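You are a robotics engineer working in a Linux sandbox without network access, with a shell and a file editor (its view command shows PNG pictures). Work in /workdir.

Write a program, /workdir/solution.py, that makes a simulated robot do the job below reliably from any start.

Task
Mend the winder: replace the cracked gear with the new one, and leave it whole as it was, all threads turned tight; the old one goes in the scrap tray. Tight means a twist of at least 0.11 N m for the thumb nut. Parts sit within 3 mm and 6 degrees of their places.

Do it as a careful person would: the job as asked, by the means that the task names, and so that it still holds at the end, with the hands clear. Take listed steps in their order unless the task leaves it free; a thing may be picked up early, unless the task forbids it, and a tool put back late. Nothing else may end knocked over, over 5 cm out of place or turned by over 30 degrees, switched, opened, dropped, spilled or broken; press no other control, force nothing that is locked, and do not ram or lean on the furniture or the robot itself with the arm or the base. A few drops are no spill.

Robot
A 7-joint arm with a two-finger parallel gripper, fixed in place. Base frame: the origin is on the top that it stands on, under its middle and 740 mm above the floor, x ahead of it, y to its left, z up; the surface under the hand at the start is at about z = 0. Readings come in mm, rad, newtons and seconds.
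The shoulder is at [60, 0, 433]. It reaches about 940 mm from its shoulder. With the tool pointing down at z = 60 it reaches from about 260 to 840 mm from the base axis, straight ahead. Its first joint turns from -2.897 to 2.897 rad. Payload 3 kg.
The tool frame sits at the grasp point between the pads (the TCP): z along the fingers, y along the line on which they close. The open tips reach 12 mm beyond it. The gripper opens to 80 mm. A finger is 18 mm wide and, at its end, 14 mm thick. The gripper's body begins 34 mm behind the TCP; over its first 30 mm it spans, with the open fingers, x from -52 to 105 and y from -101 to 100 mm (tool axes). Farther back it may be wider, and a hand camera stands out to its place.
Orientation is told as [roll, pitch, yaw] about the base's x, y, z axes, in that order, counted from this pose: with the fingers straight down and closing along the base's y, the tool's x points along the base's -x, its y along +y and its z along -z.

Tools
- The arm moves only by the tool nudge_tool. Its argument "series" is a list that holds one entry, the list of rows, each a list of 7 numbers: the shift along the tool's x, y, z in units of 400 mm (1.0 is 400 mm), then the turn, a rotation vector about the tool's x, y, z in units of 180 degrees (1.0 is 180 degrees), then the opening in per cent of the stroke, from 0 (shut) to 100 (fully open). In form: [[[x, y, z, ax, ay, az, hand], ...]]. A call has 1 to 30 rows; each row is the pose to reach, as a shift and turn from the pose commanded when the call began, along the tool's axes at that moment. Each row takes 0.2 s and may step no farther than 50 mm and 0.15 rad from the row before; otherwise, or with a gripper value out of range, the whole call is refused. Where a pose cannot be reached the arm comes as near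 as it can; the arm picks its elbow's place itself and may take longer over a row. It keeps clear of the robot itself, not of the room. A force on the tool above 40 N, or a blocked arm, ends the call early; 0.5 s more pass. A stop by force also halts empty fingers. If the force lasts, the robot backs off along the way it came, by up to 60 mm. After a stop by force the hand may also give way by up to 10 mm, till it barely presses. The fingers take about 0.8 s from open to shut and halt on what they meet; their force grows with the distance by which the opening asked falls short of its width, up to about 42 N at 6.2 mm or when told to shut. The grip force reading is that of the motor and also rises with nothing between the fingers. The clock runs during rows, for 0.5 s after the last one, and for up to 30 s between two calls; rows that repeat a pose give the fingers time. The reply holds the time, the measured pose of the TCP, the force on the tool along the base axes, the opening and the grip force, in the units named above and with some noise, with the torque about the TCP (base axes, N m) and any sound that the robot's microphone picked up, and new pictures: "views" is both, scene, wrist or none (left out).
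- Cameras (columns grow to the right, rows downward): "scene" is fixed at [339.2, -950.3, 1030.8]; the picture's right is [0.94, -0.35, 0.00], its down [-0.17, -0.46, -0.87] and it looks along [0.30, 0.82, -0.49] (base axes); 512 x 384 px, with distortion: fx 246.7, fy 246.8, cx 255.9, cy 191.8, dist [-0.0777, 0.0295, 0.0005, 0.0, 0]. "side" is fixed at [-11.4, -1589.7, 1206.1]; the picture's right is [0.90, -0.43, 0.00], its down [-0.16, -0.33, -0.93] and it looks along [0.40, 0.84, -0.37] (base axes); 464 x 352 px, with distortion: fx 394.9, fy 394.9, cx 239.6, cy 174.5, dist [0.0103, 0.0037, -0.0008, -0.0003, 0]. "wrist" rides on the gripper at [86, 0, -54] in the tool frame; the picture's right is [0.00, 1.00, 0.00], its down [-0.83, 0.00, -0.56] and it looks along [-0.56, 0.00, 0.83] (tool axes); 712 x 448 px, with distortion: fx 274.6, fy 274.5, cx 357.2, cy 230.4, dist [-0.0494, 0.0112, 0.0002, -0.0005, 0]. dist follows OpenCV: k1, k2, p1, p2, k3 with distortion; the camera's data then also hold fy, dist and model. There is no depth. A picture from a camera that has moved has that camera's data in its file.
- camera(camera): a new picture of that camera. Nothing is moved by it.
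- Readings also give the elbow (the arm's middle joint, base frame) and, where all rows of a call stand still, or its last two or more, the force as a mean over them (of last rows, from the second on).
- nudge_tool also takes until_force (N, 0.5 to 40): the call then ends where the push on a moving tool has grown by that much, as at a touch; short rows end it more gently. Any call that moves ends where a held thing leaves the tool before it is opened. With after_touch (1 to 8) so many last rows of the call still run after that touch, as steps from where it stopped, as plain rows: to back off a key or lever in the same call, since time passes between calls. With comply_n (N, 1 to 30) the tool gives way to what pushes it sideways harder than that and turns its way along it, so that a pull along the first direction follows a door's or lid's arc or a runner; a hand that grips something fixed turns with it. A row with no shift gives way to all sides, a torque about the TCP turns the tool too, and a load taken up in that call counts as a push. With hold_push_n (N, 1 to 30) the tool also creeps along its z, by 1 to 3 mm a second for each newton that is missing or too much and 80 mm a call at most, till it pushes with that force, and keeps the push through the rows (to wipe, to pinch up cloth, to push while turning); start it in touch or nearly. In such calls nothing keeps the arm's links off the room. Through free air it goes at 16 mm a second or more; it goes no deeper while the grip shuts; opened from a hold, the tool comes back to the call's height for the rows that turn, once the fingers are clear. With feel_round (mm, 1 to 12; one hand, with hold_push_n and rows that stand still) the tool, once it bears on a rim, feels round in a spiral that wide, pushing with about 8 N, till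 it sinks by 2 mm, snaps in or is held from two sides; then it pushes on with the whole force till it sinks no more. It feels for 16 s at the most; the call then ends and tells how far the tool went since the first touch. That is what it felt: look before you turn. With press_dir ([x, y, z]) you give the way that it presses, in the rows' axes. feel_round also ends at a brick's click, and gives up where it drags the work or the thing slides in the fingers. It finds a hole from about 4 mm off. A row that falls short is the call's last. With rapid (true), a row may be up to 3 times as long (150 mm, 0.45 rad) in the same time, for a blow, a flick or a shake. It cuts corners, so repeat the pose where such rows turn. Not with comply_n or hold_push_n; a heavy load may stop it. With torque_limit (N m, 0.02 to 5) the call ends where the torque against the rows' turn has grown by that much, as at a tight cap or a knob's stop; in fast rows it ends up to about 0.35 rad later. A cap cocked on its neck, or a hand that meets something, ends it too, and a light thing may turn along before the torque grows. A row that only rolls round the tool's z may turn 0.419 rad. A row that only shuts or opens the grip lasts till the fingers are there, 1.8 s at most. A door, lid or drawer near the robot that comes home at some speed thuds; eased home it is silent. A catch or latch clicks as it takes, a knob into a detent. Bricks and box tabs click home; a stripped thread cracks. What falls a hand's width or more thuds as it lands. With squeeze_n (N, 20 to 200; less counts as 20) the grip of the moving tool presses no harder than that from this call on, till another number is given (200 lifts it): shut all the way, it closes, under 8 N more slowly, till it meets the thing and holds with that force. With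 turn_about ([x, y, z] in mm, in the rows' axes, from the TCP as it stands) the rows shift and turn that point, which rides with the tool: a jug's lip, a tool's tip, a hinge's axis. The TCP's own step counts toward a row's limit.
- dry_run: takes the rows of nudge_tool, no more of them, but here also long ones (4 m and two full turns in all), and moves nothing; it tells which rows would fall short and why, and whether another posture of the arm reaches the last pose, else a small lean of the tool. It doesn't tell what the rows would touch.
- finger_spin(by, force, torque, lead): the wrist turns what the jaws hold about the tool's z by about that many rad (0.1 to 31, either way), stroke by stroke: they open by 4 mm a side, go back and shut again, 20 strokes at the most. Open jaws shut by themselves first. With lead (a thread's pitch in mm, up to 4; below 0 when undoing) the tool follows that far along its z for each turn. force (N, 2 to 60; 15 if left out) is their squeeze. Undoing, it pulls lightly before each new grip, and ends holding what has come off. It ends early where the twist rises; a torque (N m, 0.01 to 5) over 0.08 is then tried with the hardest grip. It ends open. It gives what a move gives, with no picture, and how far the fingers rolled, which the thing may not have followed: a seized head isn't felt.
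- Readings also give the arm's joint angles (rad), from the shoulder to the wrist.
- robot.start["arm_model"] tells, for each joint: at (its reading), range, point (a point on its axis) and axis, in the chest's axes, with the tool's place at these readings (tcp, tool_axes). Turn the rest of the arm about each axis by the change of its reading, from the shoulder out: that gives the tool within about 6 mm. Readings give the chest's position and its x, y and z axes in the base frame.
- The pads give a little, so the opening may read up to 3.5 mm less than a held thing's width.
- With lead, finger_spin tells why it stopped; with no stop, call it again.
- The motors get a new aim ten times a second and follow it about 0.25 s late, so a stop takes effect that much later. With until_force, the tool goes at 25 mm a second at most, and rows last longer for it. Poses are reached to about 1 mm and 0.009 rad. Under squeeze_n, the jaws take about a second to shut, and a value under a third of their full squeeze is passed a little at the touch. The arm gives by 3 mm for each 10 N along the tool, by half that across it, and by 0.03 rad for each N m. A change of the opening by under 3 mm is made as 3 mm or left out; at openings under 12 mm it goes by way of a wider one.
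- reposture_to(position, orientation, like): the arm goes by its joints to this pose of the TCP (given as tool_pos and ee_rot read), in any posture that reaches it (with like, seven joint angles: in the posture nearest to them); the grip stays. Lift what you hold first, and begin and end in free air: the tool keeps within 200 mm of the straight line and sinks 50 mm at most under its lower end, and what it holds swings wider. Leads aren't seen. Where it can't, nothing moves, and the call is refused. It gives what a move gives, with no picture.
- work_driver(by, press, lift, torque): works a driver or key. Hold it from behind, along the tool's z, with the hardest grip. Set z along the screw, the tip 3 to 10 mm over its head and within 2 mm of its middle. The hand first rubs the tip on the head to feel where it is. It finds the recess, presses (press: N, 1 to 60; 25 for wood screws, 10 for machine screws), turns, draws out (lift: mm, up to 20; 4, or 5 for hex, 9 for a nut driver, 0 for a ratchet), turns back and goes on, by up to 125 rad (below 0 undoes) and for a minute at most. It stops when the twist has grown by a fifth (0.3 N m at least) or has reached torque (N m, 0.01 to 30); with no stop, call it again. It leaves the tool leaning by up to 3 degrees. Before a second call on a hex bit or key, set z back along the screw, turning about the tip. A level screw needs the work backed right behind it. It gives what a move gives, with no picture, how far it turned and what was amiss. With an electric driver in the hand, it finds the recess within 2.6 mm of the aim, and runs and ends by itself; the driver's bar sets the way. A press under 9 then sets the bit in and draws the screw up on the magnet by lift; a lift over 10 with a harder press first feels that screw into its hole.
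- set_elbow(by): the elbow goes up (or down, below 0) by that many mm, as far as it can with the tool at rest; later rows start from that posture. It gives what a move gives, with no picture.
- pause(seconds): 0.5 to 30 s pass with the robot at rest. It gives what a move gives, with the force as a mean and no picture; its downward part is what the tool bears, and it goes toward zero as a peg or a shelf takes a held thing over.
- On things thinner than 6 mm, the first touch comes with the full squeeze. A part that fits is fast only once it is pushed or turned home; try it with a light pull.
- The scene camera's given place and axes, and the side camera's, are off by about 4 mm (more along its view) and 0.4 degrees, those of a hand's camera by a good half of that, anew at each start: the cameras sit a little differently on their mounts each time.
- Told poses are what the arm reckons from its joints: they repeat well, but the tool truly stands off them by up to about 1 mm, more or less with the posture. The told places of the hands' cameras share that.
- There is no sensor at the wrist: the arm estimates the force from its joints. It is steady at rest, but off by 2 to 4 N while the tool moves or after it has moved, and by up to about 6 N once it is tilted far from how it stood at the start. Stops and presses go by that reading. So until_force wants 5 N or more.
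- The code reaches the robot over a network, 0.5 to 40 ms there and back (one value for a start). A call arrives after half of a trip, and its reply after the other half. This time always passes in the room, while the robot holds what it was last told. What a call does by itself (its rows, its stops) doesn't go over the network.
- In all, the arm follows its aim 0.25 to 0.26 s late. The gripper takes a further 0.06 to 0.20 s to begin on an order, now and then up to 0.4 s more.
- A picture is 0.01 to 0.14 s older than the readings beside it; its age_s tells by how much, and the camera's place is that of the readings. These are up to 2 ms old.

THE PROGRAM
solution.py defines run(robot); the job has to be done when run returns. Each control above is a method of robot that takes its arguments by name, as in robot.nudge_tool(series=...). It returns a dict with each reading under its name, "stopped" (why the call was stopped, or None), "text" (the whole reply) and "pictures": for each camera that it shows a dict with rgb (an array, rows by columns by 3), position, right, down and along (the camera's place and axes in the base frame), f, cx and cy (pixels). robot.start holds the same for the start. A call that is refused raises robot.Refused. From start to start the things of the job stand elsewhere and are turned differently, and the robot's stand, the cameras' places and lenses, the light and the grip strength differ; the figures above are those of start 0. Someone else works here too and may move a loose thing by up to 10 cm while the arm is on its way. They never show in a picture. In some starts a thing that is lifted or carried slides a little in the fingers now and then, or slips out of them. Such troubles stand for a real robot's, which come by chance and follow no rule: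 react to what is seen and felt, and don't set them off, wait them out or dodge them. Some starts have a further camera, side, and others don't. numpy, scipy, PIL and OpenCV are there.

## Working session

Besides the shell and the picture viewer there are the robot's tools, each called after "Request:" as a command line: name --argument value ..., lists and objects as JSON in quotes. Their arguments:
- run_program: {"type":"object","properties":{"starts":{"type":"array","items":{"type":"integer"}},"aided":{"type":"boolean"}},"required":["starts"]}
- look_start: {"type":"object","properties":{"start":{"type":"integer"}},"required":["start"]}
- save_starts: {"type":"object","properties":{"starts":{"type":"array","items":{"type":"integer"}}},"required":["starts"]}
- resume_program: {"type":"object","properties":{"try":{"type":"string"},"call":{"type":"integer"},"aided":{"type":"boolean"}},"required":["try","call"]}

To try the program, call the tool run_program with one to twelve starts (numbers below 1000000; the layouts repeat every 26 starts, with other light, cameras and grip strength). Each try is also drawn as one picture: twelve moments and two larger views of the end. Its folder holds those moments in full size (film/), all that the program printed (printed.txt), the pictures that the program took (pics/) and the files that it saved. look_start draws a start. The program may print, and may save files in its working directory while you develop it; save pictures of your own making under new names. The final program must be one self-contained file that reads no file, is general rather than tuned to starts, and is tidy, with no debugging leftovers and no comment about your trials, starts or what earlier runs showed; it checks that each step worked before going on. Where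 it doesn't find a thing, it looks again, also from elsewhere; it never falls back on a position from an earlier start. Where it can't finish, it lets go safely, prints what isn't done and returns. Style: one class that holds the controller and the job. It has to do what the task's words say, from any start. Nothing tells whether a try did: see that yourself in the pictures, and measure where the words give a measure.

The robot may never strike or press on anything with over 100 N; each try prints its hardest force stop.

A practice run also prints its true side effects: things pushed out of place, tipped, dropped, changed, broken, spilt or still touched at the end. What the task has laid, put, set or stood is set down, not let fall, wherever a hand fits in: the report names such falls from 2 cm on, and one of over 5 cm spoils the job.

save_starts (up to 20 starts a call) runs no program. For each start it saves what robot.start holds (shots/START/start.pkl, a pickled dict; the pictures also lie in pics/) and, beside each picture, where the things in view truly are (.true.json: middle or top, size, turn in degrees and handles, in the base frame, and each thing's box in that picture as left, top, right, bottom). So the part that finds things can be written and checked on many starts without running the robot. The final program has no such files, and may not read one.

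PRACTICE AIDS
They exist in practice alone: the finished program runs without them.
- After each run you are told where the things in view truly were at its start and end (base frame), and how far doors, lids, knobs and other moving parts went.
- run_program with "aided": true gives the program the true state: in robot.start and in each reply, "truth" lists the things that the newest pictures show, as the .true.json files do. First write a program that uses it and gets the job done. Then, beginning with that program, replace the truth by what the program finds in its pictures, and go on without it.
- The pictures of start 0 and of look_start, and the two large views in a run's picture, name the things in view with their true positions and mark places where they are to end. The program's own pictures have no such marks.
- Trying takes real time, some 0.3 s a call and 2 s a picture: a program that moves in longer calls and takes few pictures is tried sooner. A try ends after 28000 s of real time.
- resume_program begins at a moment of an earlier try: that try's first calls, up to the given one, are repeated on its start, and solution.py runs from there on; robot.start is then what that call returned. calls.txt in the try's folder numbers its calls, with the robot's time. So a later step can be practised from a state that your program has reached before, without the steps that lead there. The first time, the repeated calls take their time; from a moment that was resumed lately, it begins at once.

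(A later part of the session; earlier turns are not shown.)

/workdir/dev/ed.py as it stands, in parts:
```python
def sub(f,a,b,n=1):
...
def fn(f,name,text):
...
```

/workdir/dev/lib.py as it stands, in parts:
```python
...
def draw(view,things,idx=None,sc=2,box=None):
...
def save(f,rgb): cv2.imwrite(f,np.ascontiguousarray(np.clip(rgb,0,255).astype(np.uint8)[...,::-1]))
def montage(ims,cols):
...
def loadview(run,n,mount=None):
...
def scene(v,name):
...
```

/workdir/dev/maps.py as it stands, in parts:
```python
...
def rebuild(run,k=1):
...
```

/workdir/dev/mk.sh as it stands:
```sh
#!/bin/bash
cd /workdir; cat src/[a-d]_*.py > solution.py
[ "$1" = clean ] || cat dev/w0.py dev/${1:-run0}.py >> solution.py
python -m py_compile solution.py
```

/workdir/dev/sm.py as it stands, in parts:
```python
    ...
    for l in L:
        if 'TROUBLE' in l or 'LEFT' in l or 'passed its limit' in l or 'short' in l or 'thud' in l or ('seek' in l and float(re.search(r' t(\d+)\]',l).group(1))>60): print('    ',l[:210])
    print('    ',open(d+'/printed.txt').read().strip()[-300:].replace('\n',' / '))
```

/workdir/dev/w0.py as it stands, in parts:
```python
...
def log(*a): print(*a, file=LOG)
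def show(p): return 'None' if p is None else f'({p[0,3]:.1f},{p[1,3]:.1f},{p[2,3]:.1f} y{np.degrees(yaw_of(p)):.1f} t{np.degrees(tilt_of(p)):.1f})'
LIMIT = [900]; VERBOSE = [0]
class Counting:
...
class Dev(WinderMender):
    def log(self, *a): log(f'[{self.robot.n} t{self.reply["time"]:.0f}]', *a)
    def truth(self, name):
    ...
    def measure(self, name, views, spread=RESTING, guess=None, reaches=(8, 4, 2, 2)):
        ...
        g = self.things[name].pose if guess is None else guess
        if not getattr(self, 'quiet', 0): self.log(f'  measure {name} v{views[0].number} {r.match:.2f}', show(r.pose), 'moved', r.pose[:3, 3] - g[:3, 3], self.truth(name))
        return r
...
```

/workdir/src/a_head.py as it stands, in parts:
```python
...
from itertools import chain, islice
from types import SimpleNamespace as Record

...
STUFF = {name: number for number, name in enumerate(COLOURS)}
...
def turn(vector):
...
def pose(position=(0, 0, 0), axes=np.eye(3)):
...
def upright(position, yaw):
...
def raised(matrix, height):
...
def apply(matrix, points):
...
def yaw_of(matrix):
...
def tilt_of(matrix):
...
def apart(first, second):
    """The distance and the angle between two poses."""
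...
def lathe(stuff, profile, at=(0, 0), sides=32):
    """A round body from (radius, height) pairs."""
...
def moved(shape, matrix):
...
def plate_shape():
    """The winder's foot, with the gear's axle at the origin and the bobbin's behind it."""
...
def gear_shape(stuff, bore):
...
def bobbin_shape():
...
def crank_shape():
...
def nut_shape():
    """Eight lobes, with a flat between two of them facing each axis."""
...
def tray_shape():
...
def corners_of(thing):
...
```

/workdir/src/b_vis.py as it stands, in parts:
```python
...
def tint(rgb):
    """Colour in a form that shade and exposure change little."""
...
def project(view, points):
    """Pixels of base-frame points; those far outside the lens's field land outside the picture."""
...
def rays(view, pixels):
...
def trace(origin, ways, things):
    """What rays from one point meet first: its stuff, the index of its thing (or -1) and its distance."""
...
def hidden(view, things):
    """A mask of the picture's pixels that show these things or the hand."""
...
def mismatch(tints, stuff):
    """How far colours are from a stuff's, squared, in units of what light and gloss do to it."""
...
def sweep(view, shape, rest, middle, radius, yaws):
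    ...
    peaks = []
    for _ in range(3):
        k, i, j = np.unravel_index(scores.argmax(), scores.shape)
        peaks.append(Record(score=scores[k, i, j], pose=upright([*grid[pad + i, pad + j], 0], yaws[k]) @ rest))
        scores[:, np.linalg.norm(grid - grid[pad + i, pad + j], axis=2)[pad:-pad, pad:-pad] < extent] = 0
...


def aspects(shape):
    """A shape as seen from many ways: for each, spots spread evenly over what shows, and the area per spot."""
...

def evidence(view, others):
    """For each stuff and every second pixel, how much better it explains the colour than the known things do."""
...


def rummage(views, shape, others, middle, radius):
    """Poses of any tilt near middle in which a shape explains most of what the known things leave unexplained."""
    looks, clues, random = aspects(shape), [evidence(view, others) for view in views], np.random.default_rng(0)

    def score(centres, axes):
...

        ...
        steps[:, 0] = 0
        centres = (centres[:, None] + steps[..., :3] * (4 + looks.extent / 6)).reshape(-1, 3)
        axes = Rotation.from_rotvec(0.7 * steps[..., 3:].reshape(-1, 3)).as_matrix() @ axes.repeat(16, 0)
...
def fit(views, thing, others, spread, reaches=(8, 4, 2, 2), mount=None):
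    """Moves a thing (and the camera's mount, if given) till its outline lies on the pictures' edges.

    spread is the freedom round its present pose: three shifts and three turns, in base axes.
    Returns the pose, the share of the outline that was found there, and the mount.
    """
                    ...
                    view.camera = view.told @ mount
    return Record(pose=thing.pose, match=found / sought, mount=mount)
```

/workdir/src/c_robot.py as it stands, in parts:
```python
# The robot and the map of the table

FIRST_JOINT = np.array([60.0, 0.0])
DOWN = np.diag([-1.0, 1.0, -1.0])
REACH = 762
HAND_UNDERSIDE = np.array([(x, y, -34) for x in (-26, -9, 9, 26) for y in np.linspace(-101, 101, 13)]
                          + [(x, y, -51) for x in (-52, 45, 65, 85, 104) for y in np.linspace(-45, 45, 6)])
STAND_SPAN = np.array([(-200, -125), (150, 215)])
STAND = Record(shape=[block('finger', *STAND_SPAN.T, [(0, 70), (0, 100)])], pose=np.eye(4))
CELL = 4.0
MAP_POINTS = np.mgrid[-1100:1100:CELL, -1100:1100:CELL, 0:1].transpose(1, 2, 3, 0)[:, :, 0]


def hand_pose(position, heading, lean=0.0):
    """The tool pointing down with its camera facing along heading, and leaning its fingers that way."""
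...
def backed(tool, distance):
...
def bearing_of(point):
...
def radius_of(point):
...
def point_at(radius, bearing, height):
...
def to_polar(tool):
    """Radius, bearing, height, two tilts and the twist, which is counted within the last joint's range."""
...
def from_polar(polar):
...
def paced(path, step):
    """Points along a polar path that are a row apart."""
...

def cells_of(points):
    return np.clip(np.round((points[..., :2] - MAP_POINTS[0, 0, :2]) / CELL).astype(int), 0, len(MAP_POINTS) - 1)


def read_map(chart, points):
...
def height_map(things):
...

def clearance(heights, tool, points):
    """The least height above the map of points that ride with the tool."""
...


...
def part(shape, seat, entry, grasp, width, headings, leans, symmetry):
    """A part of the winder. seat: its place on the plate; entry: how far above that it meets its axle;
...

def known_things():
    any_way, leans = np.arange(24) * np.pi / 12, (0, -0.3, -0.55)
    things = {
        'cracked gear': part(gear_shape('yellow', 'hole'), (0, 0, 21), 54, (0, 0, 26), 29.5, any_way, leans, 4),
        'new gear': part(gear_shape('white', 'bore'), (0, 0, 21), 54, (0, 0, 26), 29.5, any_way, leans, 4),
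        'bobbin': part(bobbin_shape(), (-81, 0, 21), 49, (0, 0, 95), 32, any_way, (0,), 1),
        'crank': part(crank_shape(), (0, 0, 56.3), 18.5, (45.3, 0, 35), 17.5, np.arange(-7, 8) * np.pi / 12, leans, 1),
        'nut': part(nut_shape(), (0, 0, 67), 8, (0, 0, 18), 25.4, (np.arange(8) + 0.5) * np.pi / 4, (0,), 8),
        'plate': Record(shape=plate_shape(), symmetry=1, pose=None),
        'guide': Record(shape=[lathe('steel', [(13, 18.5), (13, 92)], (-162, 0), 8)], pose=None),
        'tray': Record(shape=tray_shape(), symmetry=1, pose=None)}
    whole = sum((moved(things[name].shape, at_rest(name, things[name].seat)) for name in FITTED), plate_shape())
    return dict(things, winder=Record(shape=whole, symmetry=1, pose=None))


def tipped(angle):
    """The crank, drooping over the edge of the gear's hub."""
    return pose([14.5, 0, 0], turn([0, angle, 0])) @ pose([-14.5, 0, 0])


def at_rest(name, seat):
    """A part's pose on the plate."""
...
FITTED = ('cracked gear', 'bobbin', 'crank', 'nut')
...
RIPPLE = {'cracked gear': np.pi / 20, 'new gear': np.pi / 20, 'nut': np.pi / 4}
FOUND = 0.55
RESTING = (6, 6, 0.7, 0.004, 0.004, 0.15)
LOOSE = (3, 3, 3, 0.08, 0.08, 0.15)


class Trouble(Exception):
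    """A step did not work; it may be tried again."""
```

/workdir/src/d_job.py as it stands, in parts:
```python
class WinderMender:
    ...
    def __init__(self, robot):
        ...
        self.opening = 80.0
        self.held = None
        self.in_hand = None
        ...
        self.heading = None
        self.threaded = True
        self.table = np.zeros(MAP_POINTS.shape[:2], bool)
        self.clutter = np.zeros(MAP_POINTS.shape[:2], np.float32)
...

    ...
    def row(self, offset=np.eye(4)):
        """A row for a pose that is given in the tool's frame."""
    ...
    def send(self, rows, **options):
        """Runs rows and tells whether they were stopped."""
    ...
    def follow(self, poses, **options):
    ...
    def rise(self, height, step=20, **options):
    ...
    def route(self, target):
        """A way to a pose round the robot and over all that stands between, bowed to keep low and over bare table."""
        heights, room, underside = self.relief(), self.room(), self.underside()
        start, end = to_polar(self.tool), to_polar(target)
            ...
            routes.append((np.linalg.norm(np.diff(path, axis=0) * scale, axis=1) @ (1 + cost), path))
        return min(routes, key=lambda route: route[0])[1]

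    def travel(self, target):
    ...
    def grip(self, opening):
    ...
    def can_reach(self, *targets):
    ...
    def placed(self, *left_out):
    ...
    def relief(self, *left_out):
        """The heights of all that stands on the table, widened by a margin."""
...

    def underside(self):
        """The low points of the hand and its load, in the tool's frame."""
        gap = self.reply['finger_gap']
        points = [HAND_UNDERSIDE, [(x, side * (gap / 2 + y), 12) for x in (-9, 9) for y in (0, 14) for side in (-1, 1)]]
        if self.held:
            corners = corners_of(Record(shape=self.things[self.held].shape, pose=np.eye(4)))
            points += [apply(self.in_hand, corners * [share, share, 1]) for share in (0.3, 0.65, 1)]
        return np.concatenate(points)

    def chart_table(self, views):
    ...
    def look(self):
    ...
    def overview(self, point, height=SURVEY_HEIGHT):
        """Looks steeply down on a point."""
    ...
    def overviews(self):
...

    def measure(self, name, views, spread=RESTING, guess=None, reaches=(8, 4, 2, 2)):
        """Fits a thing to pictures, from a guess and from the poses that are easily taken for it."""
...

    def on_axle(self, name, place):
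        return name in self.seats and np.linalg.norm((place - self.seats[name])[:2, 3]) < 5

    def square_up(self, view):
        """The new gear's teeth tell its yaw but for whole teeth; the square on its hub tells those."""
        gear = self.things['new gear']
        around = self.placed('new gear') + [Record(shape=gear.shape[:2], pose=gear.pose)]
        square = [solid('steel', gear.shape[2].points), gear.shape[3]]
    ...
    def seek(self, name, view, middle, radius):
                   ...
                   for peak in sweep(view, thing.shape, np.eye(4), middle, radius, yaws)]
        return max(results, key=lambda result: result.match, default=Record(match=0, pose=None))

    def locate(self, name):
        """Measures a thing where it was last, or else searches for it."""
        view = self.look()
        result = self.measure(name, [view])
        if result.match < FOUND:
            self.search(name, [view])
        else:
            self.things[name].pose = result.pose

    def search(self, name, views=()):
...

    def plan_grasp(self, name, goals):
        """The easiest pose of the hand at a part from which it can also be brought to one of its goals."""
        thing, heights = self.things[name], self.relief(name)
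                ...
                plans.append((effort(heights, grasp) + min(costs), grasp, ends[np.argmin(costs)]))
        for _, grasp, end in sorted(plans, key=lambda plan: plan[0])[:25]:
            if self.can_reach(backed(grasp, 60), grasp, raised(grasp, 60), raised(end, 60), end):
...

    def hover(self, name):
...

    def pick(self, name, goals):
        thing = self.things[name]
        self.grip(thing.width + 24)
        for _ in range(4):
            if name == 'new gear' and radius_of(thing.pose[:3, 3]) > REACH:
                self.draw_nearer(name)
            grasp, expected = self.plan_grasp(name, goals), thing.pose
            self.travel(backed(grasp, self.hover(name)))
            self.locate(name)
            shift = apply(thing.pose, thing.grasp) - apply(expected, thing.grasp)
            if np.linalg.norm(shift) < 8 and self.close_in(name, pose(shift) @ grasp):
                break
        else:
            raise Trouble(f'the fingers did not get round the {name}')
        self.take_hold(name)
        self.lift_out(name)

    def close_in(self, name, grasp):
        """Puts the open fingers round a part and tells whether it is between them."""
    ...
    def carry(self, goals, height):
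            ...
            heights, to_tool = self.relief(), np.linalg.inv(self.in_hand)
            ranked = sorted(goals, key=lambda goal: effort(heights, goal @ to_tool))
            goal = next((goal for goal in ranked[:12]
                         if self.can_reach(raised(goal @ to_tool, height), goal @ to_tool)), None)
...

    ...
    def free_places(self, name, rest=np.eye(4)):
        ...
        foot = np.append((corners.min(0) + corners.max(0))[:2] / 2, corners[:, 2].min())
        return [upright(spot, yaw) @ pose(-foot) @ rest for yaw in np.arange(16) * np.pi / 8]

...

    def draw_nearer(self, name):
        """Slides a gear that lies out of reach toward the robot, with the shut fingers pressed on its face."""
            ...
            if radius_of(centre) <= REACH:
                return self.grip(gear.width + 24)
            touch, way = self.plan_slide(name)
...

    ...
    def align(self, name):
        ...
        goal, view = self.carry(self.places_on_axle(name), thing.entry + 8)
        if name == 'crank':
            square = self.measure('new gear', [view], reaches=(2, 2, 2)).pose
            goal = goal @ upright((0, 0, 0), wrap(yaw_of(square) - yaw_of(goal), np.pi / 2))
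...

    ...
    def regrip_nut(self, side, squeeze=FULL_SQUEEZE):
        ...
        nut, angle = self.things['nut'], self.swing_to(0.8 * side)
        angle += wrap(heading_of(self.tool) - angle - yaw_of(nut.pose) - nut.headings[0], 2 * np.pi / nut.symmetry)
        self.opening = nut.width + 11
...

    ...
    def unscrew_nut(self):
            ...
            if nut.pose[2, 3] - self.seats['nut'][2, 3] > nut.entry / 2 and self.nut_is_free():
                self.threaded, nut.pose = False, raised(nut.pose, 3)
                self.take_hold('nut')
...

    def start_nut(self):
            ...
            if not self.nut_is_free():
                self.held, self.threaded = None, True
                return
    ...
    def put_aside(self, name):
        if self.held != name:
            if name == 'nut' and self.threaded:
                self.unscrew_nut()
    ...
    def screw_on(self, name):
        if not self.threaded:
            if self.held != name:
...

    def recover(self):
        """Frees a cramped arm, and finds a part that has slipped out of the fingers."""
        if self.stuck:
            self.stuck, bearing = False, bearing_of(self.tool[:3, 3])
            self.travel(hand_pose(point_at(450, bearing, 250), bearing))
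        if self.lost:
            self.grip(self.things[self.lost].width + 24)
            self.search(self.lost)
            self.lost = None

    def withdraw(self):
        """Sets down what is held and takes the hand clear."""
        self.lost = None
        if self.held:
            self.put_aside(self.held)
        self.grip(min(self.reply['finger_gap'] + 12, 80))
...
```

```bash
cd /workdir && python - <<'E'
import sys; sys.path.insert(0,'dev')
from ed import *
fn('b_vis.py','evidence','''
def evidence(view, others, is_table):
    """For each stuff and every second pixel, how much better it explains the colour than the known things do."""
    height, width = view.rgb.shape[:2]
    pixels, eye = np.mgrid[0:width:2, 0:height:2].T.astype(float), view.camera[:3, 3]
    ways = rays(view, pixels.reshape(-1, 2))
    known, _, depth = (part.reshape(pixels.shape[:2]) for part in trace(eye, ways, others))
    counted = is_table(eye + ways * eye[2] / np.maximum(-ways[:, 2:], 0.01)).reshape(known.shape)
    misfit = np.array([np.minimum(mismatch(view.tint[::2, ::2], stuff) / 7, 1) for stuff in STUFF.values()])
    gains = np.minimum(np.take_along_axis(misfit, known[None], 0), 0.7) - misfit
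    gains = np.where(counted, gains, np.minimum(gains, 0)) * ~hidden(view, [])[::2, ::2]
    return np.pad(gains, ((0, 0), (1, 1), (1, 1))), np.pad(depth, 1)
''')
sub('b_vis.py','def rummage(views, shape, others, middle, radius):','def rummage(views, shape, others, is_table, middle, radius):')
sub('b_vis.py',"""    looks, clues, random = aspects(shape), [evidence(view, others) for view in views], np.random.default_rng(0)
""","""    looks, random = aspects(shape), np.random.default_rng(0)
    clues = [evidence(view, others, is_table) for view in views]
""")
sub('b_vis.py',"centres = (centres[:, None] + steps[..., :3] * (4 + looks.extent / 6)).reshape(-1, 3)",
 "centres = np.clip(centres[:, None] + steps[..., :3] * (4 + looks.extent / 6), low, high).reshape(-1, 3)")

fn('d_job.py','measure','''
    def measure(self, name, views, spread=None, guess=None, reaches=(8, 4, 2, 2)):
        """Fits a thing to pictures, from a guess and from the poses that are easily taken for it."""
        thing = self.things[name]
        guess = thing.pose if guess is None else guess
        guesses, spread = [guess], spread or (RESTING if tilt_of(guess) < 0.03 else LOOSE)
        if name == 'crank' and name != self.held and self.on_axle(name, guess):
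            seat = upright(self.seats[name][:3, 3], yaw_of(guess))
            guesses, spread = [seat @ tipped(angle) for angle in (0.07, 0.25, 0.43, 0.6)], LOOSE
        elif name in RIPPLE and reaches[0] > 2:
            guesses.append(guess @ upright((0, 0, 0), RIPPLE[name] / 2))
        elif name == 'bobbin' and tilt_of(guess) < 0.2:
            spread = (*spread[:5], 1e-4)
        results = [fit(views, Record(shape=thing.shape, pose=start), self.placed(name), spread, reaches)
                   for start in guesses]
        return max(results, key=lambda result: result.match + 0.03 * (result is results[0]))
''')
fn('d_job.py','on_axle','''
    def on_axle(self, name, place):
        if name not in self.seats:
            return False
        offset = (place - self.seats[name])[:3, 3]
        return np.linalg.norm(offset[:2]) < 5 and offset[2] > -4
''')
fn('d_job.py','locate','''
    def locate(self, name):
        """Measures a thing where it was last, or else searches for it."""
        result = self.measure(name, [self.look()])
        if result.match < FOUND:
            self.search(name)
        else:
            self.things[name].pose = result.pose
''')
fn('d_job.py','search','''
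    def search(self, name):
        """Looks for a thing round its last place, then farther out, then all over the table."""
        place = self.things[name].pose[:3, 3]
        self.rise(max(180 - self.tool[2, 3], 0))
        if self.examine(name, place, 130) or self.examine(name, place, 260):
            return
        for view in self.overviews():
            glimpse = self.seek(name, view, view.camera[:3, 3], 450)
            if glimpse.match > 0.6 * FOUND and self.examine(name, glimpse.pose[:3, 3], 80):
                return
        raise Trouble(f'the {name} was not found')

    def examine(self, name, middle, radius):
        """Looks at a place from three sides and tells whether a thing lies there, whichever way up."""
        thing, across = self.things[name], turn([0, 0, bearing_of(middle)]) @ [0, 100, 0]
        views = [self.overview(middle + side * across, 120 + radius * 0.8) for side in (-1, 1, 0)]
        if name == 'tray':
            results = [self.seek(name, view, middle, radius) for view in views]
        else:
            guesses = rummage(views, thing.shape, self.placed(name), lambda points: read_map(self.table, points),
                              middle, radius)
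            results = [self.measure(name, views, FALLEN, guess) for guess in guesses]
        result = max(results, key=lambda result: result.match)
        if result.match < FOUND:
            return False
        thing.pose = result.pose
        if tilt_of(thing.pose) < 0.12 and abs(thing.pose[2, 3]) < 3:
            thing.pose = upright([*thing.pose[:2, 3], 0], yaw_of(thing.pose))
        return True
''')
sub('c_robot.py',"LOOSE = (3, 3, 3, 0.08, 0.08, 0.15)\n","LOOSE = (3, 3, 3, 0.08, 0.08, 0.15)\nFALLEN = (5, 5, 5, 0.2, 0.2, 0.2)\n")
E
cat > /tmp/t.py <<'E'
exec(open('/workdir/dev/maps.py').read().split("if __name__")[0])
run='032_start20'; m=rebuild(run,5)
for ns in ((230,239,235),(230,235),(230,239)):
    views=[loadview(run,n) for n in ns]; th,o=scene(views[0],'new gear')
    t=time.time(); G=rummage(views,th.shape,o,lambda p: read_map(m.table,p),np.array([216,590,0.]),130); print('t',time.time()-t)
    for g in G[:4]:
        r=m.measure('new gear',views,FALLEN,g); print(apply(g,[0,0,22]),np.degrees(tilt_of(g)).round(),'->',round(r.match,2),apply(r.pose,[0,0,22]),np.degrees(tilt_of(r.pose)).round(1))
E
python /tmp/t.py
```

```text
t 2.645861864089966
[212.45 590.45  32.94] 10.0 -> 0.17 [210.88 589.69  33.53] 12.1
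[213.31 611.52  26.9 ] 3.0 -> 0.49 [211.52 615.36  24.14] 4.3
[222.9  613.78  29.37] 16.0 -> 0.46 [220.33 615.89  31.45] 9.0
[216.25 621.1   32.04] 15.0 -> 0.88 [214.93 617.1   33.25] 10.7
t 1.7730798721313477
[211.38 586.8   33.34] 14.0 -> 0.15 [210.97 587.7   31.19] 17.6
[216.86 615.46  26.08] 5.0 -> 0.51 [216.17 616.48  27.13] 5.5
[206.08 601.38  30.26] 11.0 -> 0.19 [208.66 604.97  31.41] 4.6
[216.86 600.98  28.4 ] 2.0 -> 0.19 [216.66 601.51  32.16] 4.4
t 1.6443870067596436
[211.95 617.41  46.74] 21.0 -> 0.9 [214.75 617.55  33.41] 10.6
[220.33 617.46  35.53] 19.0 -> 0.89 [214.81 617.63  33.36] 10.8
[207.68 619.15  36.06] 20.0 -> 0.89 [214.76 617.59  33.27] 10.6
[225.86 605.14  41.79] 23.0 -> 0.46 [225.67 608.69  33.89] 16.1
```

```bash
cd /workdir && cat > /tmp/t.py <<'E'
exec(open('/workdir/dev/maps.py').read().split("if __name__")[0])
run='032_start20'; m=rebuild(run,5)
views=[loadview(run,n) for n in (230,235)]; th,o=scene(views[0],'new gear')
G=rummage(views,th.shape,o,lambda p: read_map(m.table,p),np.array([216,590,0.]),130)
ims=[]
for v in views:
    g,d=evidence(v,o,lambda p: read_map(m.table,p)); w=g[STUFF['white']][1:-1,1:-1]
    v.rgb=cv2.resize(np.dstack([np.clip(-w,0,1),np.clip(w,0,1),0*w])*155,(712,448))
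    ims.append(draw(v,[Record(shape=th.shape,pose=G[0])]+o,[0],sc=1))
save('/tmp/a.png',montage(ims,2))
E
python /tmp/t.py
```

```text
(no output)
```

View /tmp/a.png

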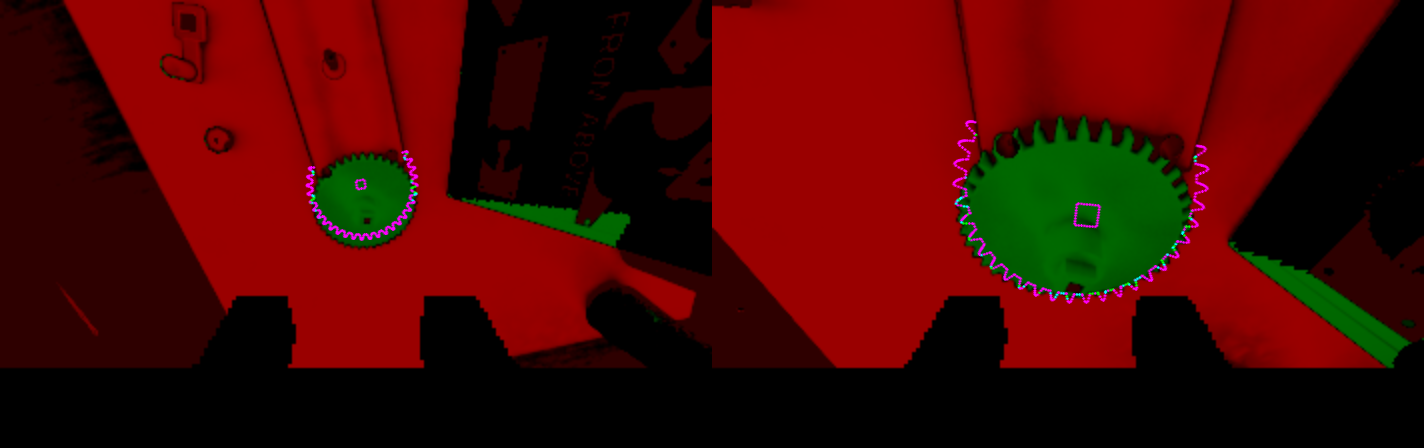

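```bash
cd /workdir && python - <<'E'
import sys,re; sys.path.insert(0,'dev')
from ed import *
fn('b_vis.py','rummage','''
def rummage(views, shape, others, table, middle, radius):
    """Poses of any tilt near middle in which a shape explains most of what the known things leave unexplained."""
    looks, heights, random = aspects(shape), height_map(others), np.random.default_rng(0)
    clues = [evidence(view, others, table) for view in views]

    def score(centres, axes):
        total = 0
        for view, (gains, depth) in zip(views, clues):
            toward = ((view.camera[:3, 3] - centres)[:, None] @ axes)[:, 0]
            nearness = np.exp(50 * (toward @ looks.ways.T / np.linalg.norm(toward, axis=1, keepdims=True) - 1))
            side = nearness.argmax(1)
            points = looks.spots[side] @ axes.transpose(0, 2, 1) + centres[:, None]
            distance = np.linalg.norm(points - view.camera[:3, 3], axis=2)
            cells = np.clip(project(view, points) / 2 + 1.5, 0, np.array(depth.shape[::-1]) - 1).astype(int)
            gain = gains[looks.stuff[side], cells[..., 1], cells[..., 0]]
            gain *= distance < depth[cells[..., 1], cells[..., 0]] + 2
            gain[points[..., 2] < read_map(heights, points) - 2] = -0.7
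            total += (gain / distance ** 2).mean(1) * (nearness @ looks.areas) / nearness.sum(1)
        return total

    low, high = [*(middle[:2] - radius), 5], [*(middle[:2] + radius), 65 + looks.extent / 2]
    centres, axes = random.uniform(low, high, (20000, 3)), Rotation.random(20000, random).as_matrix()
    best = np.argsort(-score(centres, axes))[:80]
    centres, axes = centres[best], axes[best]
    for scale in np.geomspace(1, 0.08, 40):
        steps = random.normal(0, scale, (80, 16, 6)) * random.integers(0, 2, (80, 16, 2)).repeat(3, 2)
        steps[:, 0] = 0
        centres = np.clip(centres[:, None] + steps[..., :3] * (4 + looks.extent / 6), low, high).reshape(-1, 3)
        axes = Rotation.from_rotvec(0.7 * steps[..., 3:].reshape(-1, 3)).as_matrix() @ axes.repeat(16, 0)
        scores = score(centres, axes).reshape(80, 16)
        best = scores.argmax(1) + 16 * np.arange(80)
        centres, axes = centres[best], axes[best]
    found = []
    for k in np.argsort(-scores.max(1)):
        if all(np.linalg.norm(centres[k] - centres[j]) > 8 or axes[k, :, 2] @ axes[j, :, 2] < 0.96 for j in found):
            found.append(k)
    return [pose(centres[k], axes[k]) @ pose(-looks.middle) for k in found[:10]]
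''')
sub('b_vis.py',"def evidence(view, others, is_table):","def evidence(view, others, table):")
sub('b_vis.py',"counted = is_table(eye +","counted = read_map(table, eye +")
sub('d_job.py',"""            guesses = rummage(views, thing.shape, self.placed(name), lambda points: read_map(self.table, points),
                              middle, radius)
""","""            guesses = rummage(views, thing.shape, self.placed(name), self.table, middle, radius)
""")
# move the map helpers in front of the pictures
s=open('src/c_robot.py').read()
i,j=s.index('def cells_of'),s.index('def clearance')
helpers=s[i:j]; s=s[:i]+s[j:]
consts="CELL = 4.0\nMAP_POINTS = np.mgrid[-1100:1100:CELL, -1100:1100:CELL, 0:1].transpose(1, 2, 3, 0)[:, :, 0]\n"
s=s.replace(consts,'').replace('# The robot and the map of the table','# The robot')
open('src/c_robot.py','w').write(s)
open('src/a_head.py','a').write('# Maps of the table\n\n'+consts+'\n\n'+helpers)

fn('c_robot.py','part','''
def holds(point, rise, headings, leans, depths=(0,)):
    """Poses of the hand round a point of a part; the more it leans, the more the point rises."""
    return [backed(hand_pose(np.add(point, [0, 0, rise * abs(lean)]), heading, lean), depth)
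            for heading in headings for lean in leans for depth in depths]


def part(shape, seat, entry, grasp, width, symmetry, usual, slanted, most_turn):
    """A part of the winder.

    seat: its place on the plate; entry: how far above that it meets its axle; grasp, width: where the fingers
    close, and on what width; symmetry: how many of its yaws are as good as one another; usual, slanted: its holds
    when it stands and when it has fallen over; most_turn: how far the hand can tip it in one of the latter.
    """
    return Record(shape=shape, seat=np.array(seat, float), entry=entry, grasp=np.array(grasp, float), width=width,
                  symmetry=symmetry, usual=usual, slanted=slanted, most_turn=most_turn, pose=None)
''')
fn('c_robot.py','known_things','''
def known_things():
    any_way, flats, leans = np.arange(-12, 12) * np.pi / 12, (np.arange(8) + 0.5) * np.pi / 4, (0, -0.3, -0.55)
    hub, spindle, handle, lobes, slants = (0, 0, 26), (0, 0, 95), (45.3, 0, 35), (0, 0, 18), np.linspace(-1, 1, 15)
    gear = (0, 0, 21), 54, hub, 29.5, 4, holds(hub, 6, any_way, leans), holds(hub, 6, any_way, 0.55 * slants), 1.4
    things = {
        'cracked gear': part(gear_shape('yellow', 'hole'), *gear),
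        'new gear': part(gear_shape('white', 'bore'), *gear),
        'bobbin': part(bobbin_shape(), (-81, 0, 21), 49, spindle, 32, 1, holds(spindle, 0, any_way, [0]),
                       holds(spindle, -6, any_way, 1.2 * slants, (0, 5)), 1.95),
        'crank': part(crank_shape(), (0, 0, 56.3), 18.5, handle, 17.5, 1, holds(handle, -6, any_way[5:20], leans),
                      holds(handle, -6, any_way, slants, (0, 5, 9)), 1.5),
        'nut': part(nut_shape(), (0, 0, 67), 8, lobes, 25.4, 8, holds(lobes, 0, flats, [0]),
                    holds(lobes, -6, flats, slants, (0, 4, 8)), 1.3),
        'plate': Record(shape=plate_shape(), symmetry=1, pose=None),
        'guide': Record(shape=[lathe('steel', [(13, 18.5), (13, 92)], (-162, 0), 8)], pose=None),
        'tray': Record(shape=tray_shape(), symmetry=1, pose=None)}
    whole = sum((moved(things[name].shape, at_rest(name, things[name].seat)) for name in FITTED), plate_shape())
    return dict(things, winder=Record(shape=whole, symmetry=1, pose=None))
''')
sub('c_robot.py',"""                          + [(x, y, -51) for x in (-52, 45, 65, 85, 104) for y in np.linspace(-45, 45, 6)])
""","""                          + [(x, y, -51) for x in (-52, 45, 65, 85, 104) for y in np.linspace(-45, 45, 6)]
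                          + [(55 * np.cos(a), 55 * np.sin(a), z) for a in np.arange(8) * np.pi / 4 for z in (-110, -200)])
""")
fn('c_robot.py','cramp','''
def hand_points(gap):
    """The low points of the hand with its fingertips, in the tool's frame."""
    tips = [(x, side * (gap / 2 + y), 12) for x in (-9, 9) for y in (0, 14) for side in (-1, 1)]
    return np.concatenate([HAND_UNDERSIDE, tips])


def wrist_of(tool):
    flange = apply(tool, [0, 0, -207])
    outward = np.cross(tool[:3, 2], turn([0, 0, bearing_of(flange)])[:, 1])
    return flange - 88 * outward / np.linalg.norm(outward)


def cramp(tool):
    """By how much the wrist would be nearer to the shoulder than the folded elbow allows."""
    return max(220 - np.linalg.norm(wrist_of(tool) - [*FIRST_JOINT, 433]), 0)
''')
fn('c_robot.py','effort','''
def effort(heights, tool, points):
    """A cost for a pose of the hand: awkward for the arm, or with its points too near to something."""
    twist = to_polar(tool)[5]
    return (abs(twist - 0.2) + 8 * max(abs(twist - np.pi / 4) - 2.3, 0) + 2 * tilt_of(tool[:3, :3] @ DOWN)
            + 0.04 * cramp(raised(tool, 45)) + 0.1 * max(110 - wrist_of(tool)[2], 0)
            + 0.7 * max(3 - clearance(heights, tool, points), 0))
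''')
fn('d_job.py','underside','''
    def underside(self):
        """The low points of the hand and its load, in the tool's frame."""
        points = [hand_points(self.reply['finger_gap'])]
        if self.held:
            corners = corners_of(Record(shape=self.things[self.held].shape, pose=np.eye(4)))
            points += [apply(self.in_hand, corners * [share, share, 1]) for share in (0.3, 0.65, 1)]
        return np.concatenate(points)
''')
fn('d_job.py','locate','''
    def locate(self, name):
        """Measures a thing where it was last, or else searches for it; tells whether it was still there."""
        result = self.measure(name, [self.look()])
        if result.match < FOUND:
            self.search(name)
            return False
        self.things[name].pose = result.pose
        return True
''')
fn('d_job.py','plan_grasp','''
    def plan_grasp(self, name, goals, choices):
        """The easiest pose of the hand at a part from which it can also be brought to one of its goals."""
        thing, heights, plans = self.things[name], self.relief(name), []
        points = hand_points(thing.width + 20)
        for hold in choices:
            grasp = thing.pose @ hold
            if grasp[2, 2] < -0.3:
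                cost, end = min(((effort(heights, goal @ hold, points), goal @ hold) for goal in goals), key=itemgetter(0))
                plans.append((cost + effort(heights, grasp, points), grasp, end))
        for _, grasp, end in sorted(plans, key=itemgetter(0))[:25]:
            if self.can_reach(backed(grasp, 60), grasp, raised(grasp, 60), raised(end, 60), end):
                return grasp
        raise Trouble(f'the {name} is out of reach')
''')
sub('a_head.py',"from types import","from operator import itemgetter\nfrom types import")
sub('d_job.py',"key=lambda plan: plan[0]","key=itemgetter(0)")
sub('d_job.py',"key=lambda route: route[0]","key=itemgetter(0)")
fn('d_job.py','pick','''
    def pick(self, name, goals):
        thing, fallen = self.things[name], self.has_fallen(name)
        for _ in range(4):
            if name == 'new gear' and radius_of(thing.pose[:3, 3]) > REACH:
                self.draw_nearer(name)
            grasp, expected = self.plan_grasp(name, goals, thing.slanted if fallen else thing.usual), thing.pose
            self.grip(thing.width + 24)
            self.travel(backed(grasp, self.hover(name)))
            if self.locate(name):
                better = thing.pose @ np.linalg.inv(expected) @ grasp
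                if apart(better, grasp)[0] < 8 and self.close_in(name, better):
                    self.take_hold(name)
                    return self.lift_out(name)
            if self.has_fallen(name) != fallen:
                raise Trouble(f'the {name} lies differently')
        raise Trouble(f'the fingers did not get round the {name}')
''')
sub('d_job.py',"return self.grip(gear.width + 24)","return")
sub('d_job.py',"""            ranked = sorted(goals, key=lambda goal: effort(heights, goal @ to_tool))
""","""            ranked = sorted(goals, key=lambda goal: effort(heights, goal @ to_tool, points))
""")
sub('d_job.py',"""        for _ in range(3):
            heights, to_tool = self.relief(), np.linalg.inv(self.in_hand)
""","""        heights, points = self.relief(), hand_points(self.things[self.held].width + 20)
        for _ in range(3):
            to_tool = np.linalg.inv(self.in_hand)
""")
sub('d_job.py',"nut.headings[0]","np.pi / 8")
sub('d_job.py','''    def draw_nearer(self''','''    def has_fallen(self, name):
        place = self.things[name].pose
        return name != self.held and tilt_of(place) > 0.3 and not self.on_axle(name, place)

    def stand_up(self, name):
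        """Tips a fallen part toward upright as far as the hand can, and sets it down on a clear patch."""
        thing = self.things[name]
        hinge = np.cross(thing.pose[2, :3], [0, 0, 1])
        rest = pose(axes=turn(hinge / np.linalg.norm(hinge) * max(tilt_of(thing.pose) - thing.most_turn, 0)))
        goals = self.free_places(name, rest)
        self.pick(name, goals)
        self.set_down(self.carry(goals, 32)[0])

    def is_askew(self):
        """Tells whether the load sits too crookedly in the fingers to be fitted."""
        lean, offset = np.pi - tilt_of(self.in_hand), np.linalg.norm(self.in_hand[:2, 3])
        return lean > 0.09 or offset > 2.5 if self.held == 'nut' else lean > 0.65

    def is_threaded(self):
        return self.held != 'nut' and self.on_axle('nut', self.things['nut'].pose)

    def draw_nearer(self''')
sub('d_job.py',"        self.threaded = True\n","")
sub('d_job.py',"self.threaded, nut.pose = False, raised(nut.pose, 3)","nut.pose = raised(nut.pose, 3)")
sub('d_job.py',"self.held, self.threaded = None, True","self.held = None")
sub('d_job.py',"name == 'nut' and self.threaded","name == 'nut' and self.is_threaded()")
sub('d_job.py',"if not self.threaded:","if not self.is_threaded():")
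sub('d_job.py',"""        if name == 'crank':
            square =""","""        if self.is_askew():
            raise Trouble(f'the {name} has shifted in the fingers')
        if name == 'crank':
            square =""")
fn('d_job.py','recover','''
    def recover(self):
        """Frees a cramped arm, finds a part that has slipped out of the fingers and stands up what has fallen."""
        if self.stuck:
            self.stuck, bearing = False, bearing_of(self.tool[:3, 3])
            self.travel(hand_pose(point_at(450, bearing, 250), bearing))
        if self.held and self.is_askew():
            self.put_aside(self.held)
        if self.lost:
            self.search(self.lost)
            self.lost = None
        for name in 3 * list(self.seats):
            if not self.held and self.has_fallen(name):
                self.stand_up(name)
''')
sub('/workdir/dev/w0.py',"""    def plan_grasp(self, name, goals):
        g = super().plan_grasp(name, goals); self.log('  grasp', name, to_polar(g)); return g""","""    def plan_grasp(self, name, *a):
        g = super().plan_grasp(name, *a); self.log('  grasp', name, to_polar(g), 'hold', show(np.linalg.inv(self.things[name].pose) @ g @ pose(axes=DOWN))); return g
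    def examine(self, name, middle, radius):
        self.quiet = 1; t = time.process_time(); ok = super().examine(name, middle, radius); self.quiet = 0
        self.log(f'  examine {name} v{self.robot.n} {ok} best {self.best:.2f}', middle, radius, show(self.things[name].pose), self.truth(name), 'cpu %.1f' % (time.process_time() - t)); self.best = 0
        return ok
    best = 0""")
sub('/workdir/dev/w0.py',"views, spread=RESTING,","views, spread=None,")
sub('/workdir/dev/w0.py',"""        if not getattr(self, 'quiet', 0): self.log""","""        self.best = max(self.best, r.match) if getattr(self, 'quiet', 0) else 0
        if not getattr(self, 'quiet', 0): self.log""")
sub('/workdir/dev/sm.py',"or 'thud' in l","or 'thud' in l or 'examine' in l")
E
sed -i 's/lambda p: read_map(m.table,p)/m.table/g' /tmp/t.py
cat > /tmp/t.py <<'E'
exec(open('/workdir/dev/maps.py').read().split("if __name__")[0])
run='032_start20'; m=rebuild(run,5)
for ns in ((230,239,235),(230,235),(230,239)):
    views=[loadview(run,n) for n in ns]; th,o=scene(views[0],'new gear')
    t=time.time(); G=rummage(views,th.shape,o,m.table,np.array([216,590,0.]),130); print('t',time.time()-t)
    for g in G[:3]:
        r=m.measure('new gear',views,FALLEN,g); print(apply(g,[0,0,22]),np.degrees(tilt_of(g)).round(),'->',round(r.match,2),apply(r.pose,[0,0,22]),np.degrees(tilt_of(r.pose)).round(1))
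for r,z,l in ((293,180,0),(218,146,-.3)): print(cramp(hand_pose(point_at(r,.4,z),.4,l)))
E
python /tmp/t.py; grep -n "lost = None" src/d_job.py
```

```text
t 4.6324849128723145
[190.71 509.29  87.75] 107.0 -> 0.07 [188.59 506.34  91.27] 104.9
[230.62 543.36  86.73] 116.0 -> 0.09 [226.47 542.34  85.11] 112.2
[217.84 578.88  90.8 ] 93.0 -> 0.07 [217.83 577.76  89.55] 92.7
t 3.3500566482543945
[213.37 573.02  96.34] 109.0 -> 0.07 [213.4  573.2   96.49] 107.9
[190.71 509.29  87.75] 107.0 -> 0.06 [191.47 505.61  89.65] 107.5
[230.62 543.36  86.73] 116.0 -> 0.15 [230.05 539.99  92.47] 102.0
t 3.3434970378875732
[214.77 608.71   9.4 ] 159.0 -> 0.9 [214.57 611.61   1.91] 169.1
[202.9  617.27  39.61] 26.0 -> 0.58 [208.07 616.57  33.21] 12.9
[214.45 620.43  41.82] 19.0 -> 0.9 [214.75 617.59  33.34] 10.6
9.902403631074321
14.90379907705713
10:        self.lost = None
754:            self.lost = None
761:        self.lost = None
```

```bash
cd /workdir && python - <<'E'
import sys,re; sys.path.insert(0,'dev')
from ed import *
sub('b_vis.py',"    def score(centres, axes):","    def score(centres, axes, strictness):")
sub('b_vis.py',"""            total += (gain / distance ** 2)""","""            gain[gain < 0] *= strictness
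            total += (gain / distance ** 2)""")
sub('b_vis.py',"np.argsort(-score(centres, axes))[:80]","np.argsort(-score(centres, axes, 0.2))[:80]")
sub('b_vis.py',"score(centres, axes).reshape","score(centres, axes, 1.2 - scale).reshape")
sub('b_vis.py',"Record(pose=thing.pose, match=found / sought, mount=mount)","Record(pose=thing.pose, found=found, match=found / sought, mount=mount)")
sub('b_vis.py',"Returns the pose, the share of the outline that was found there, and the mount.","Returns the pose, the length and the share of the outline that was found there, and the mount.")
sub('d_job.py',"Record(match=0, pose=None)","Record(found=0, match=0, pose=None)")
sub('d_job.py',"""        result = max(results, key=lambda result: result.match)
        if result.match < FOUND:
            return False""","""        result = max(results, key=lambda result: result.match * result.found)
        if result.match < FOUND:
            return False""")
E
python /tmp/t.py
cat > dev/x2.py <<'E'
ATTEMPTS = 9
class Dropper(Dev):
    drops = {}
    def align(self, name):
        self.arm = True
        try: return super().align(name)
        finally: self.arm = False
    arm = False
    def travel(self, target):
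        name = self.held
        if self.arm and name and self.drops.get(name, 0) > 0:
            self.drops[name] -= 1
            path = paced(self.route(target), 18)
            d = np.array([np.linalg.norm(from_polar(p)[:2, 3] - target[:2, 3]) for p in path])
            want = self.rng.uniform(8, 110); k = int(np.argmax(d < want))
            self.follow([from_polar(p) for p in path[:max(k - 2, 1)]])
            self.held = None; self.opening = self.things[name].width + 16
            self.follow([from_polar(p) for p in path[max(k - 2, 1):k + 1]] or [self.tool]); self.send([self.row()] * 3)
            self.things[name].pose = self.tool @ self.in_hand; self.lost = name
            self.log('DROP', name, show(self.things[name].pose), 'd', round(want), [x for x in self.reply['text'].split('\n') if 'thud' in x])
            raise Trouble('dropped')
        super().travel(target)
def run(robot):
    LIMIT[0] = 2500
    m = Dropper(Counting(robot, 0)); m.rng = np.random.default_rng(int(os.getcwd().split('start')[-1]))
    m.drops = {'new gear': 3, 'bobbin': 3, 'crank': 3, 'nut': 3}
    steps = m.steps()
    while steps and m.attempt(*steps[0][1:]): steps.pop(0)
    m.log('LEFT', [s[0] for s in steps])
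E
sed -i "s/or 'examine' in l/or 'examine' in l or 'DROP' in l/" dev/sm.py; dev/mk.sh x2
```

```text
t 4.632038116455078
[220.18 554.67  86.03] 111.0 -> 0.07 [219.36 552.09  84.89] 109.2
[204.19 500.99  91.1 ] 101.0 -> 0.1 [204.54 500.41  91.13] 102.7
[206.08 516.33  98.25] 130.0 -> 0.08 [206.83 517.86  96.88] 131.5
t 3.1908011436462402
[220.16 538.26  98.25] 130.0 -> 0.07 [220.4  536.51 100.82] 129.8
[214.43 504.79  85.04] 109.0 -> 0.04 [214.5  507.52  83.77] 108.2
[204.19 500.99  91.1 ] 101.0 -> 0.13 [204.05 500.11  92.46] 103.2
t 3.1244683265686035
[202.9  617.27  39.61] 26.0 -> 0.58 [208.07 616.57  33.21] 12.9
[212.23 616.15  33.6 ] 15.0 -> 0.9 [214.75 617.59  33.22] 10.6
[209.41 608.39   9.07] 158.0 -> 0.63 [212.86 611.74   1.06] 166.2
9.902403631074321
14.90379907705713
```

```bash
cd /workdir && python - <<'E'
import sys,re; sys.path.insert(0,'dev')
from ed import *
sub('b_vis.py',"(gain / distance ** 2).mean(1)","gain.mean(1)")
E
python /tmp/t.py;  dev/mk.sh x2
```

```text
t 4.761607646942139
[213.56 619.3   27.03] 11.0 -> 0.87 [214.93 617.1   33.22] 10.7
[214.39 609.89   5.02] 165.0 -> 0.89 [214.89 611.14   1.69] 169.3
[221.97 619.59  22.9 ] 14.0 -> 0.5 [220.64 617.31  30.3 ] 9.2
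t 3.153784990310669
[215.36 620.69  26.07] 13.0 -> 0.85 [214.96 617.02  33.32] 10.8
[213.7  609.24   5.02] 162.0 -> 0.88 [214.93 611.02   1.79] 169.2
[207.17 617.    25.6 ] 14.0 -> 0.42 [208.9  616.92  26.04] 8.9
t 3.075986623764038
[216.43 618.13  26.39] 13.0 -> 0.89 [214.82 617.66  33.18] 10.7
[209.56 620.33  28.09] 17.0 -> 0.89 [214.76 617.62  33.14] 10.6
[215.52 609.38   5.02] 159.0 -> 0.9 [214.58 611.62   1.86] 169.1
9.902403631074321
14.90379907705713
```

```bash
cd /workdir && python - <<'E'
import sys,re; sys.path.insert(0,'dev')
from ed import *
sub('d_job.py',"""        result = max(results, key=lambda result: result.match * result.found)
        if result.match < FOUND:
            return False
        thing.pose = result.pose
""","""        results = [result for result in results if result.match >= FOUND
                   and corners_of(Record(shape=thing.shape, pose=result.pose))[:, 2].min() > -5]
        if not results:
            return False
        thing.pose = max(results, key=lambda result: result.match * result.found).pose
""")
sub('d_job.py',"Record(found=0, match=0, pose=None)","Record(match=0, pose=None)")
E
dev/mk.sh x2
```

```text
(no output)
```

Request:
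run_program --starts '[1,3,11,20]' --aided true

```text
start 1: the program ran to its end; ended at 997 s after 1028 calls; force stops 0; side effects: none; picture: runs/033_start1/film.png
truly, at the start (base frame, mm): new gear middle [828.0, -272.0, 22.0], turned 103.0 degrees; bobbin middle [534.0, -160.0, 77.0], turned 0.0 degrees; crank middle [637.0, -160.0, 78.0], turned 0.0 degrees; thumb nut middle [615.0, -160.0, 76.0], turned 0.0 degrees; cracked gear middle [615.0, -160.0, 43.0], turned 0.0 degrees; scrap tray top [140.0, -240.0, 4.0], turned 0.0 degrees; leaflet middle [409.0, 79.0, 133.0], turned -1.0 degrees
truly, at the end (base frame, mm): new gear middle [615.0, -160.0, 43.0], turned 90.0 degrees; bobbin middle [534.0, -160.0, 77.0], turned 131.0 degrees; crank middle [720.0, -100.0, 14.0], turned 14.0 degrees; cracked gear middle [139.0, -241.0, 26.0], turned -45.0 degrees; scrap tray top [140.0, -240.0, 4.0], turned 0.0 degrees; weaving cone middle [910.0, 190.0, 75.0], turned 0.0 degrees; weaving cone middle [1010.0, 150.0, 75.0], turned 0.0 degrees; leaflet middle [409.0, 79.0, 133.0], turned -1.0 degrees
Trouble: dropped.
Trouble: dropped.
Trouble: dropped.
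Trouble: dropped.
Trouble: dropped.
Trouble: dropped.
Trouble: the arm did not get through.
Trouble: dropped.
Trouble: the fingers did not get round the crank.
Trouble: the fingers did not get round the crank.
Trouble: the fingers did not get round the crank.
Trouble: the fingers did not get round the crank.
Trouble: the fingers did not get round the crank.
Trouble: the fingers did not get round the crank.
Trouble: the fingers did not get round the crank.
Trouble: the fingers did not get round the crank.

start 3: the program ran to its end; ended at 1057 s after 701 calls; force stops 0; side effects: yw bobbin on the floor; picture: runs/033_start3/film.png
truly, at the start (base frame, mm): new gear middle [686.0, 351.0, 22.0], turned -174.0 degrees; bobbin middle [420.0, 194.0, 77.0], turned 45.0 degrees; crank middle [493.0, 266.0, 78.0], turned 45.0 degrees; thumb nut middle [477.0, 251.0, 76.0], turned 45.0 degrees; cracked gear middle [477.0, 251.0, 43.0], turned 45.0 degrees; scrap tray top [198.0, -141.0, 4.0], turned 45.0 degrees; leaflet middle [291.0, 399.0, 133.0], turned 41.0 degrees
truly, at the end (base frame, mm): new gear middle [478.0, 251.0, 43.0], turned -136.0 degrees; bobbin middle [479.0, -853.0, -708.0], turned 174.0 degrees; crank middle [473.0, 42.0, 23.0], turned 37.0 degrees; thumb nut middle [523.0, 109.0, 9.0], turned 46.0 degrees; cracked gear middle [211.0, -141.0, 26.0], turned -22.0 degrees; scrap tray top [198.0, -141.0, 4.0], turned 45.0 degrees; leaflet middle [291.0, 399.0, 133.0], turned 41.0 degrees
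Trouble: dropped.
Trouble: dropped.
Trouble: dropped.
Trouble: dropped.
Trouble: the bobbin was not found.
Trouble: the bobbin was not found.
Trouble: the bobbin was not found.
Trouble: the bobbin was not found.
Trouble: the bobbin was not found.
Trouble: the bobbin was not found.
Trouble: the bobbin was not found.
Trouble: the bobbin was not found.

start 11: the program ran to its end; ended at 849 s after 614 calls; force stops 4, the hardest at 40 N; side effects: none; picture: runs/033_start11/film.png
truly, at the start (base frame, mm): new gear middle [236.0, -133.0, 22.0], turned -56.0 degrees; bobbin middle [358.0, 160.0, 77.0], turned -135.0 degrees; crank middle [285.0, 87.0, 78.0], turned -135.0 degrees; thumb nut middle [300.0, 103.0, 76.0], turned -135.0 degrees; cracked gear middle [300.0, 103.0, 43.0], turned -135.0 degrees; scrap tray top [580.0, 495.0, 4.0], turned -135.0 degrees; leaflet middle [659.0, 73.0, 133.0], turned -123.0 degrees
truly, at the end (base frame, mm): new gear middle [300.0, 103.0, 43.0], turned -44.0 degrees; bobbin middle [453.0, -11.0, 32.0], turned -67.0 degrees; crank middle [332.0, 318.0, 23.0], turned -22.0 degrees; cracked gear middle [582.0, 497.0, 26.0], turned -112.0 degrees; scrap tray top [580.0, 495.0, 4.0], turned -135.0 degrees; weaving cone middle [340.0, -353.0, 75.0], turned -135.0 degrees; weaving cone middle [241.0, -396.0, 75.0], turned -135.0 degrees; leaflet middle [662.0, 73.0, 133.0], turned -122.0 degrees
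Trouble: dropped.
Trouble: dropped.
Trouble: dropped.
Trouble: dropped.
Trouble: the fingers did not get round the bobbin.
Trouble: the fingers did not get round the bobbin.
Trouble: the fingers did not get round the bobbin.
Trouble: the fingers did not get round the bobbin.
Trouble: the fingers did not get round the bobbin.
Trouble: the fingers did not get round the bobbin.
Trouble: the fingers did not get round the bobbin.
Trouble: the fingers did not get round the bobbin.

start 20: the program ran to its end; ended at 1062 s after 718 calls; force stops 0; side effects: yw bobbin on the floor; picture: runs/033_start20/film.png
truly, at the start (base frame, mm): new gear middle [221.0, 752.0, 22.0], turned -36.0 degrees; bobbin middle [210.0, 384.0, 77.0], turned 90.0 degrees; crank middle [210.0, 486.0, 78.0], turned 90.0 degrees; thumb nut middle [210.0, 465.0, 76.0], turned 90.0 degrees; cracked gear middle [210.0, 465.0, 43.0], turned 90.0 degrees; scrap tray top [290.0, -10.0, 4.0], turned 90.0 degrees; leaflet middle [-30.0, 455.0, 133.0], turned 75.0 degrees
truly, at the end (base frame, mm): new gear middle [210.0, 465.0, 43.0], turned 0.0 degrees; bobbin middle [756.0, 269.0, -708.0], turned -147.0 degrees; crank middle [351.0, 523.0, 23.0], turned 71.0 degrees; cracked gear middle [290.0, -10.0, 26.0], turned 23.0 degrees; scrap tray top [290.0, -10.0, 4.0], turned 90.0 degrees
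Trouble: dropped.
Trouble: dropped.
Trouble: dropped.
Trouble: dropped.
Trouble: the bobbin was not found.
Trouble: the bobbin was not found.
Trouble: the bobbin was not found.
Trouble: the bobbin was not found.
Trouble: the bobbin was not found.
Trouble: the bobbin was not found.
Trouble: the bobbin was not found.
Trouble: the bobbin was not found.
```

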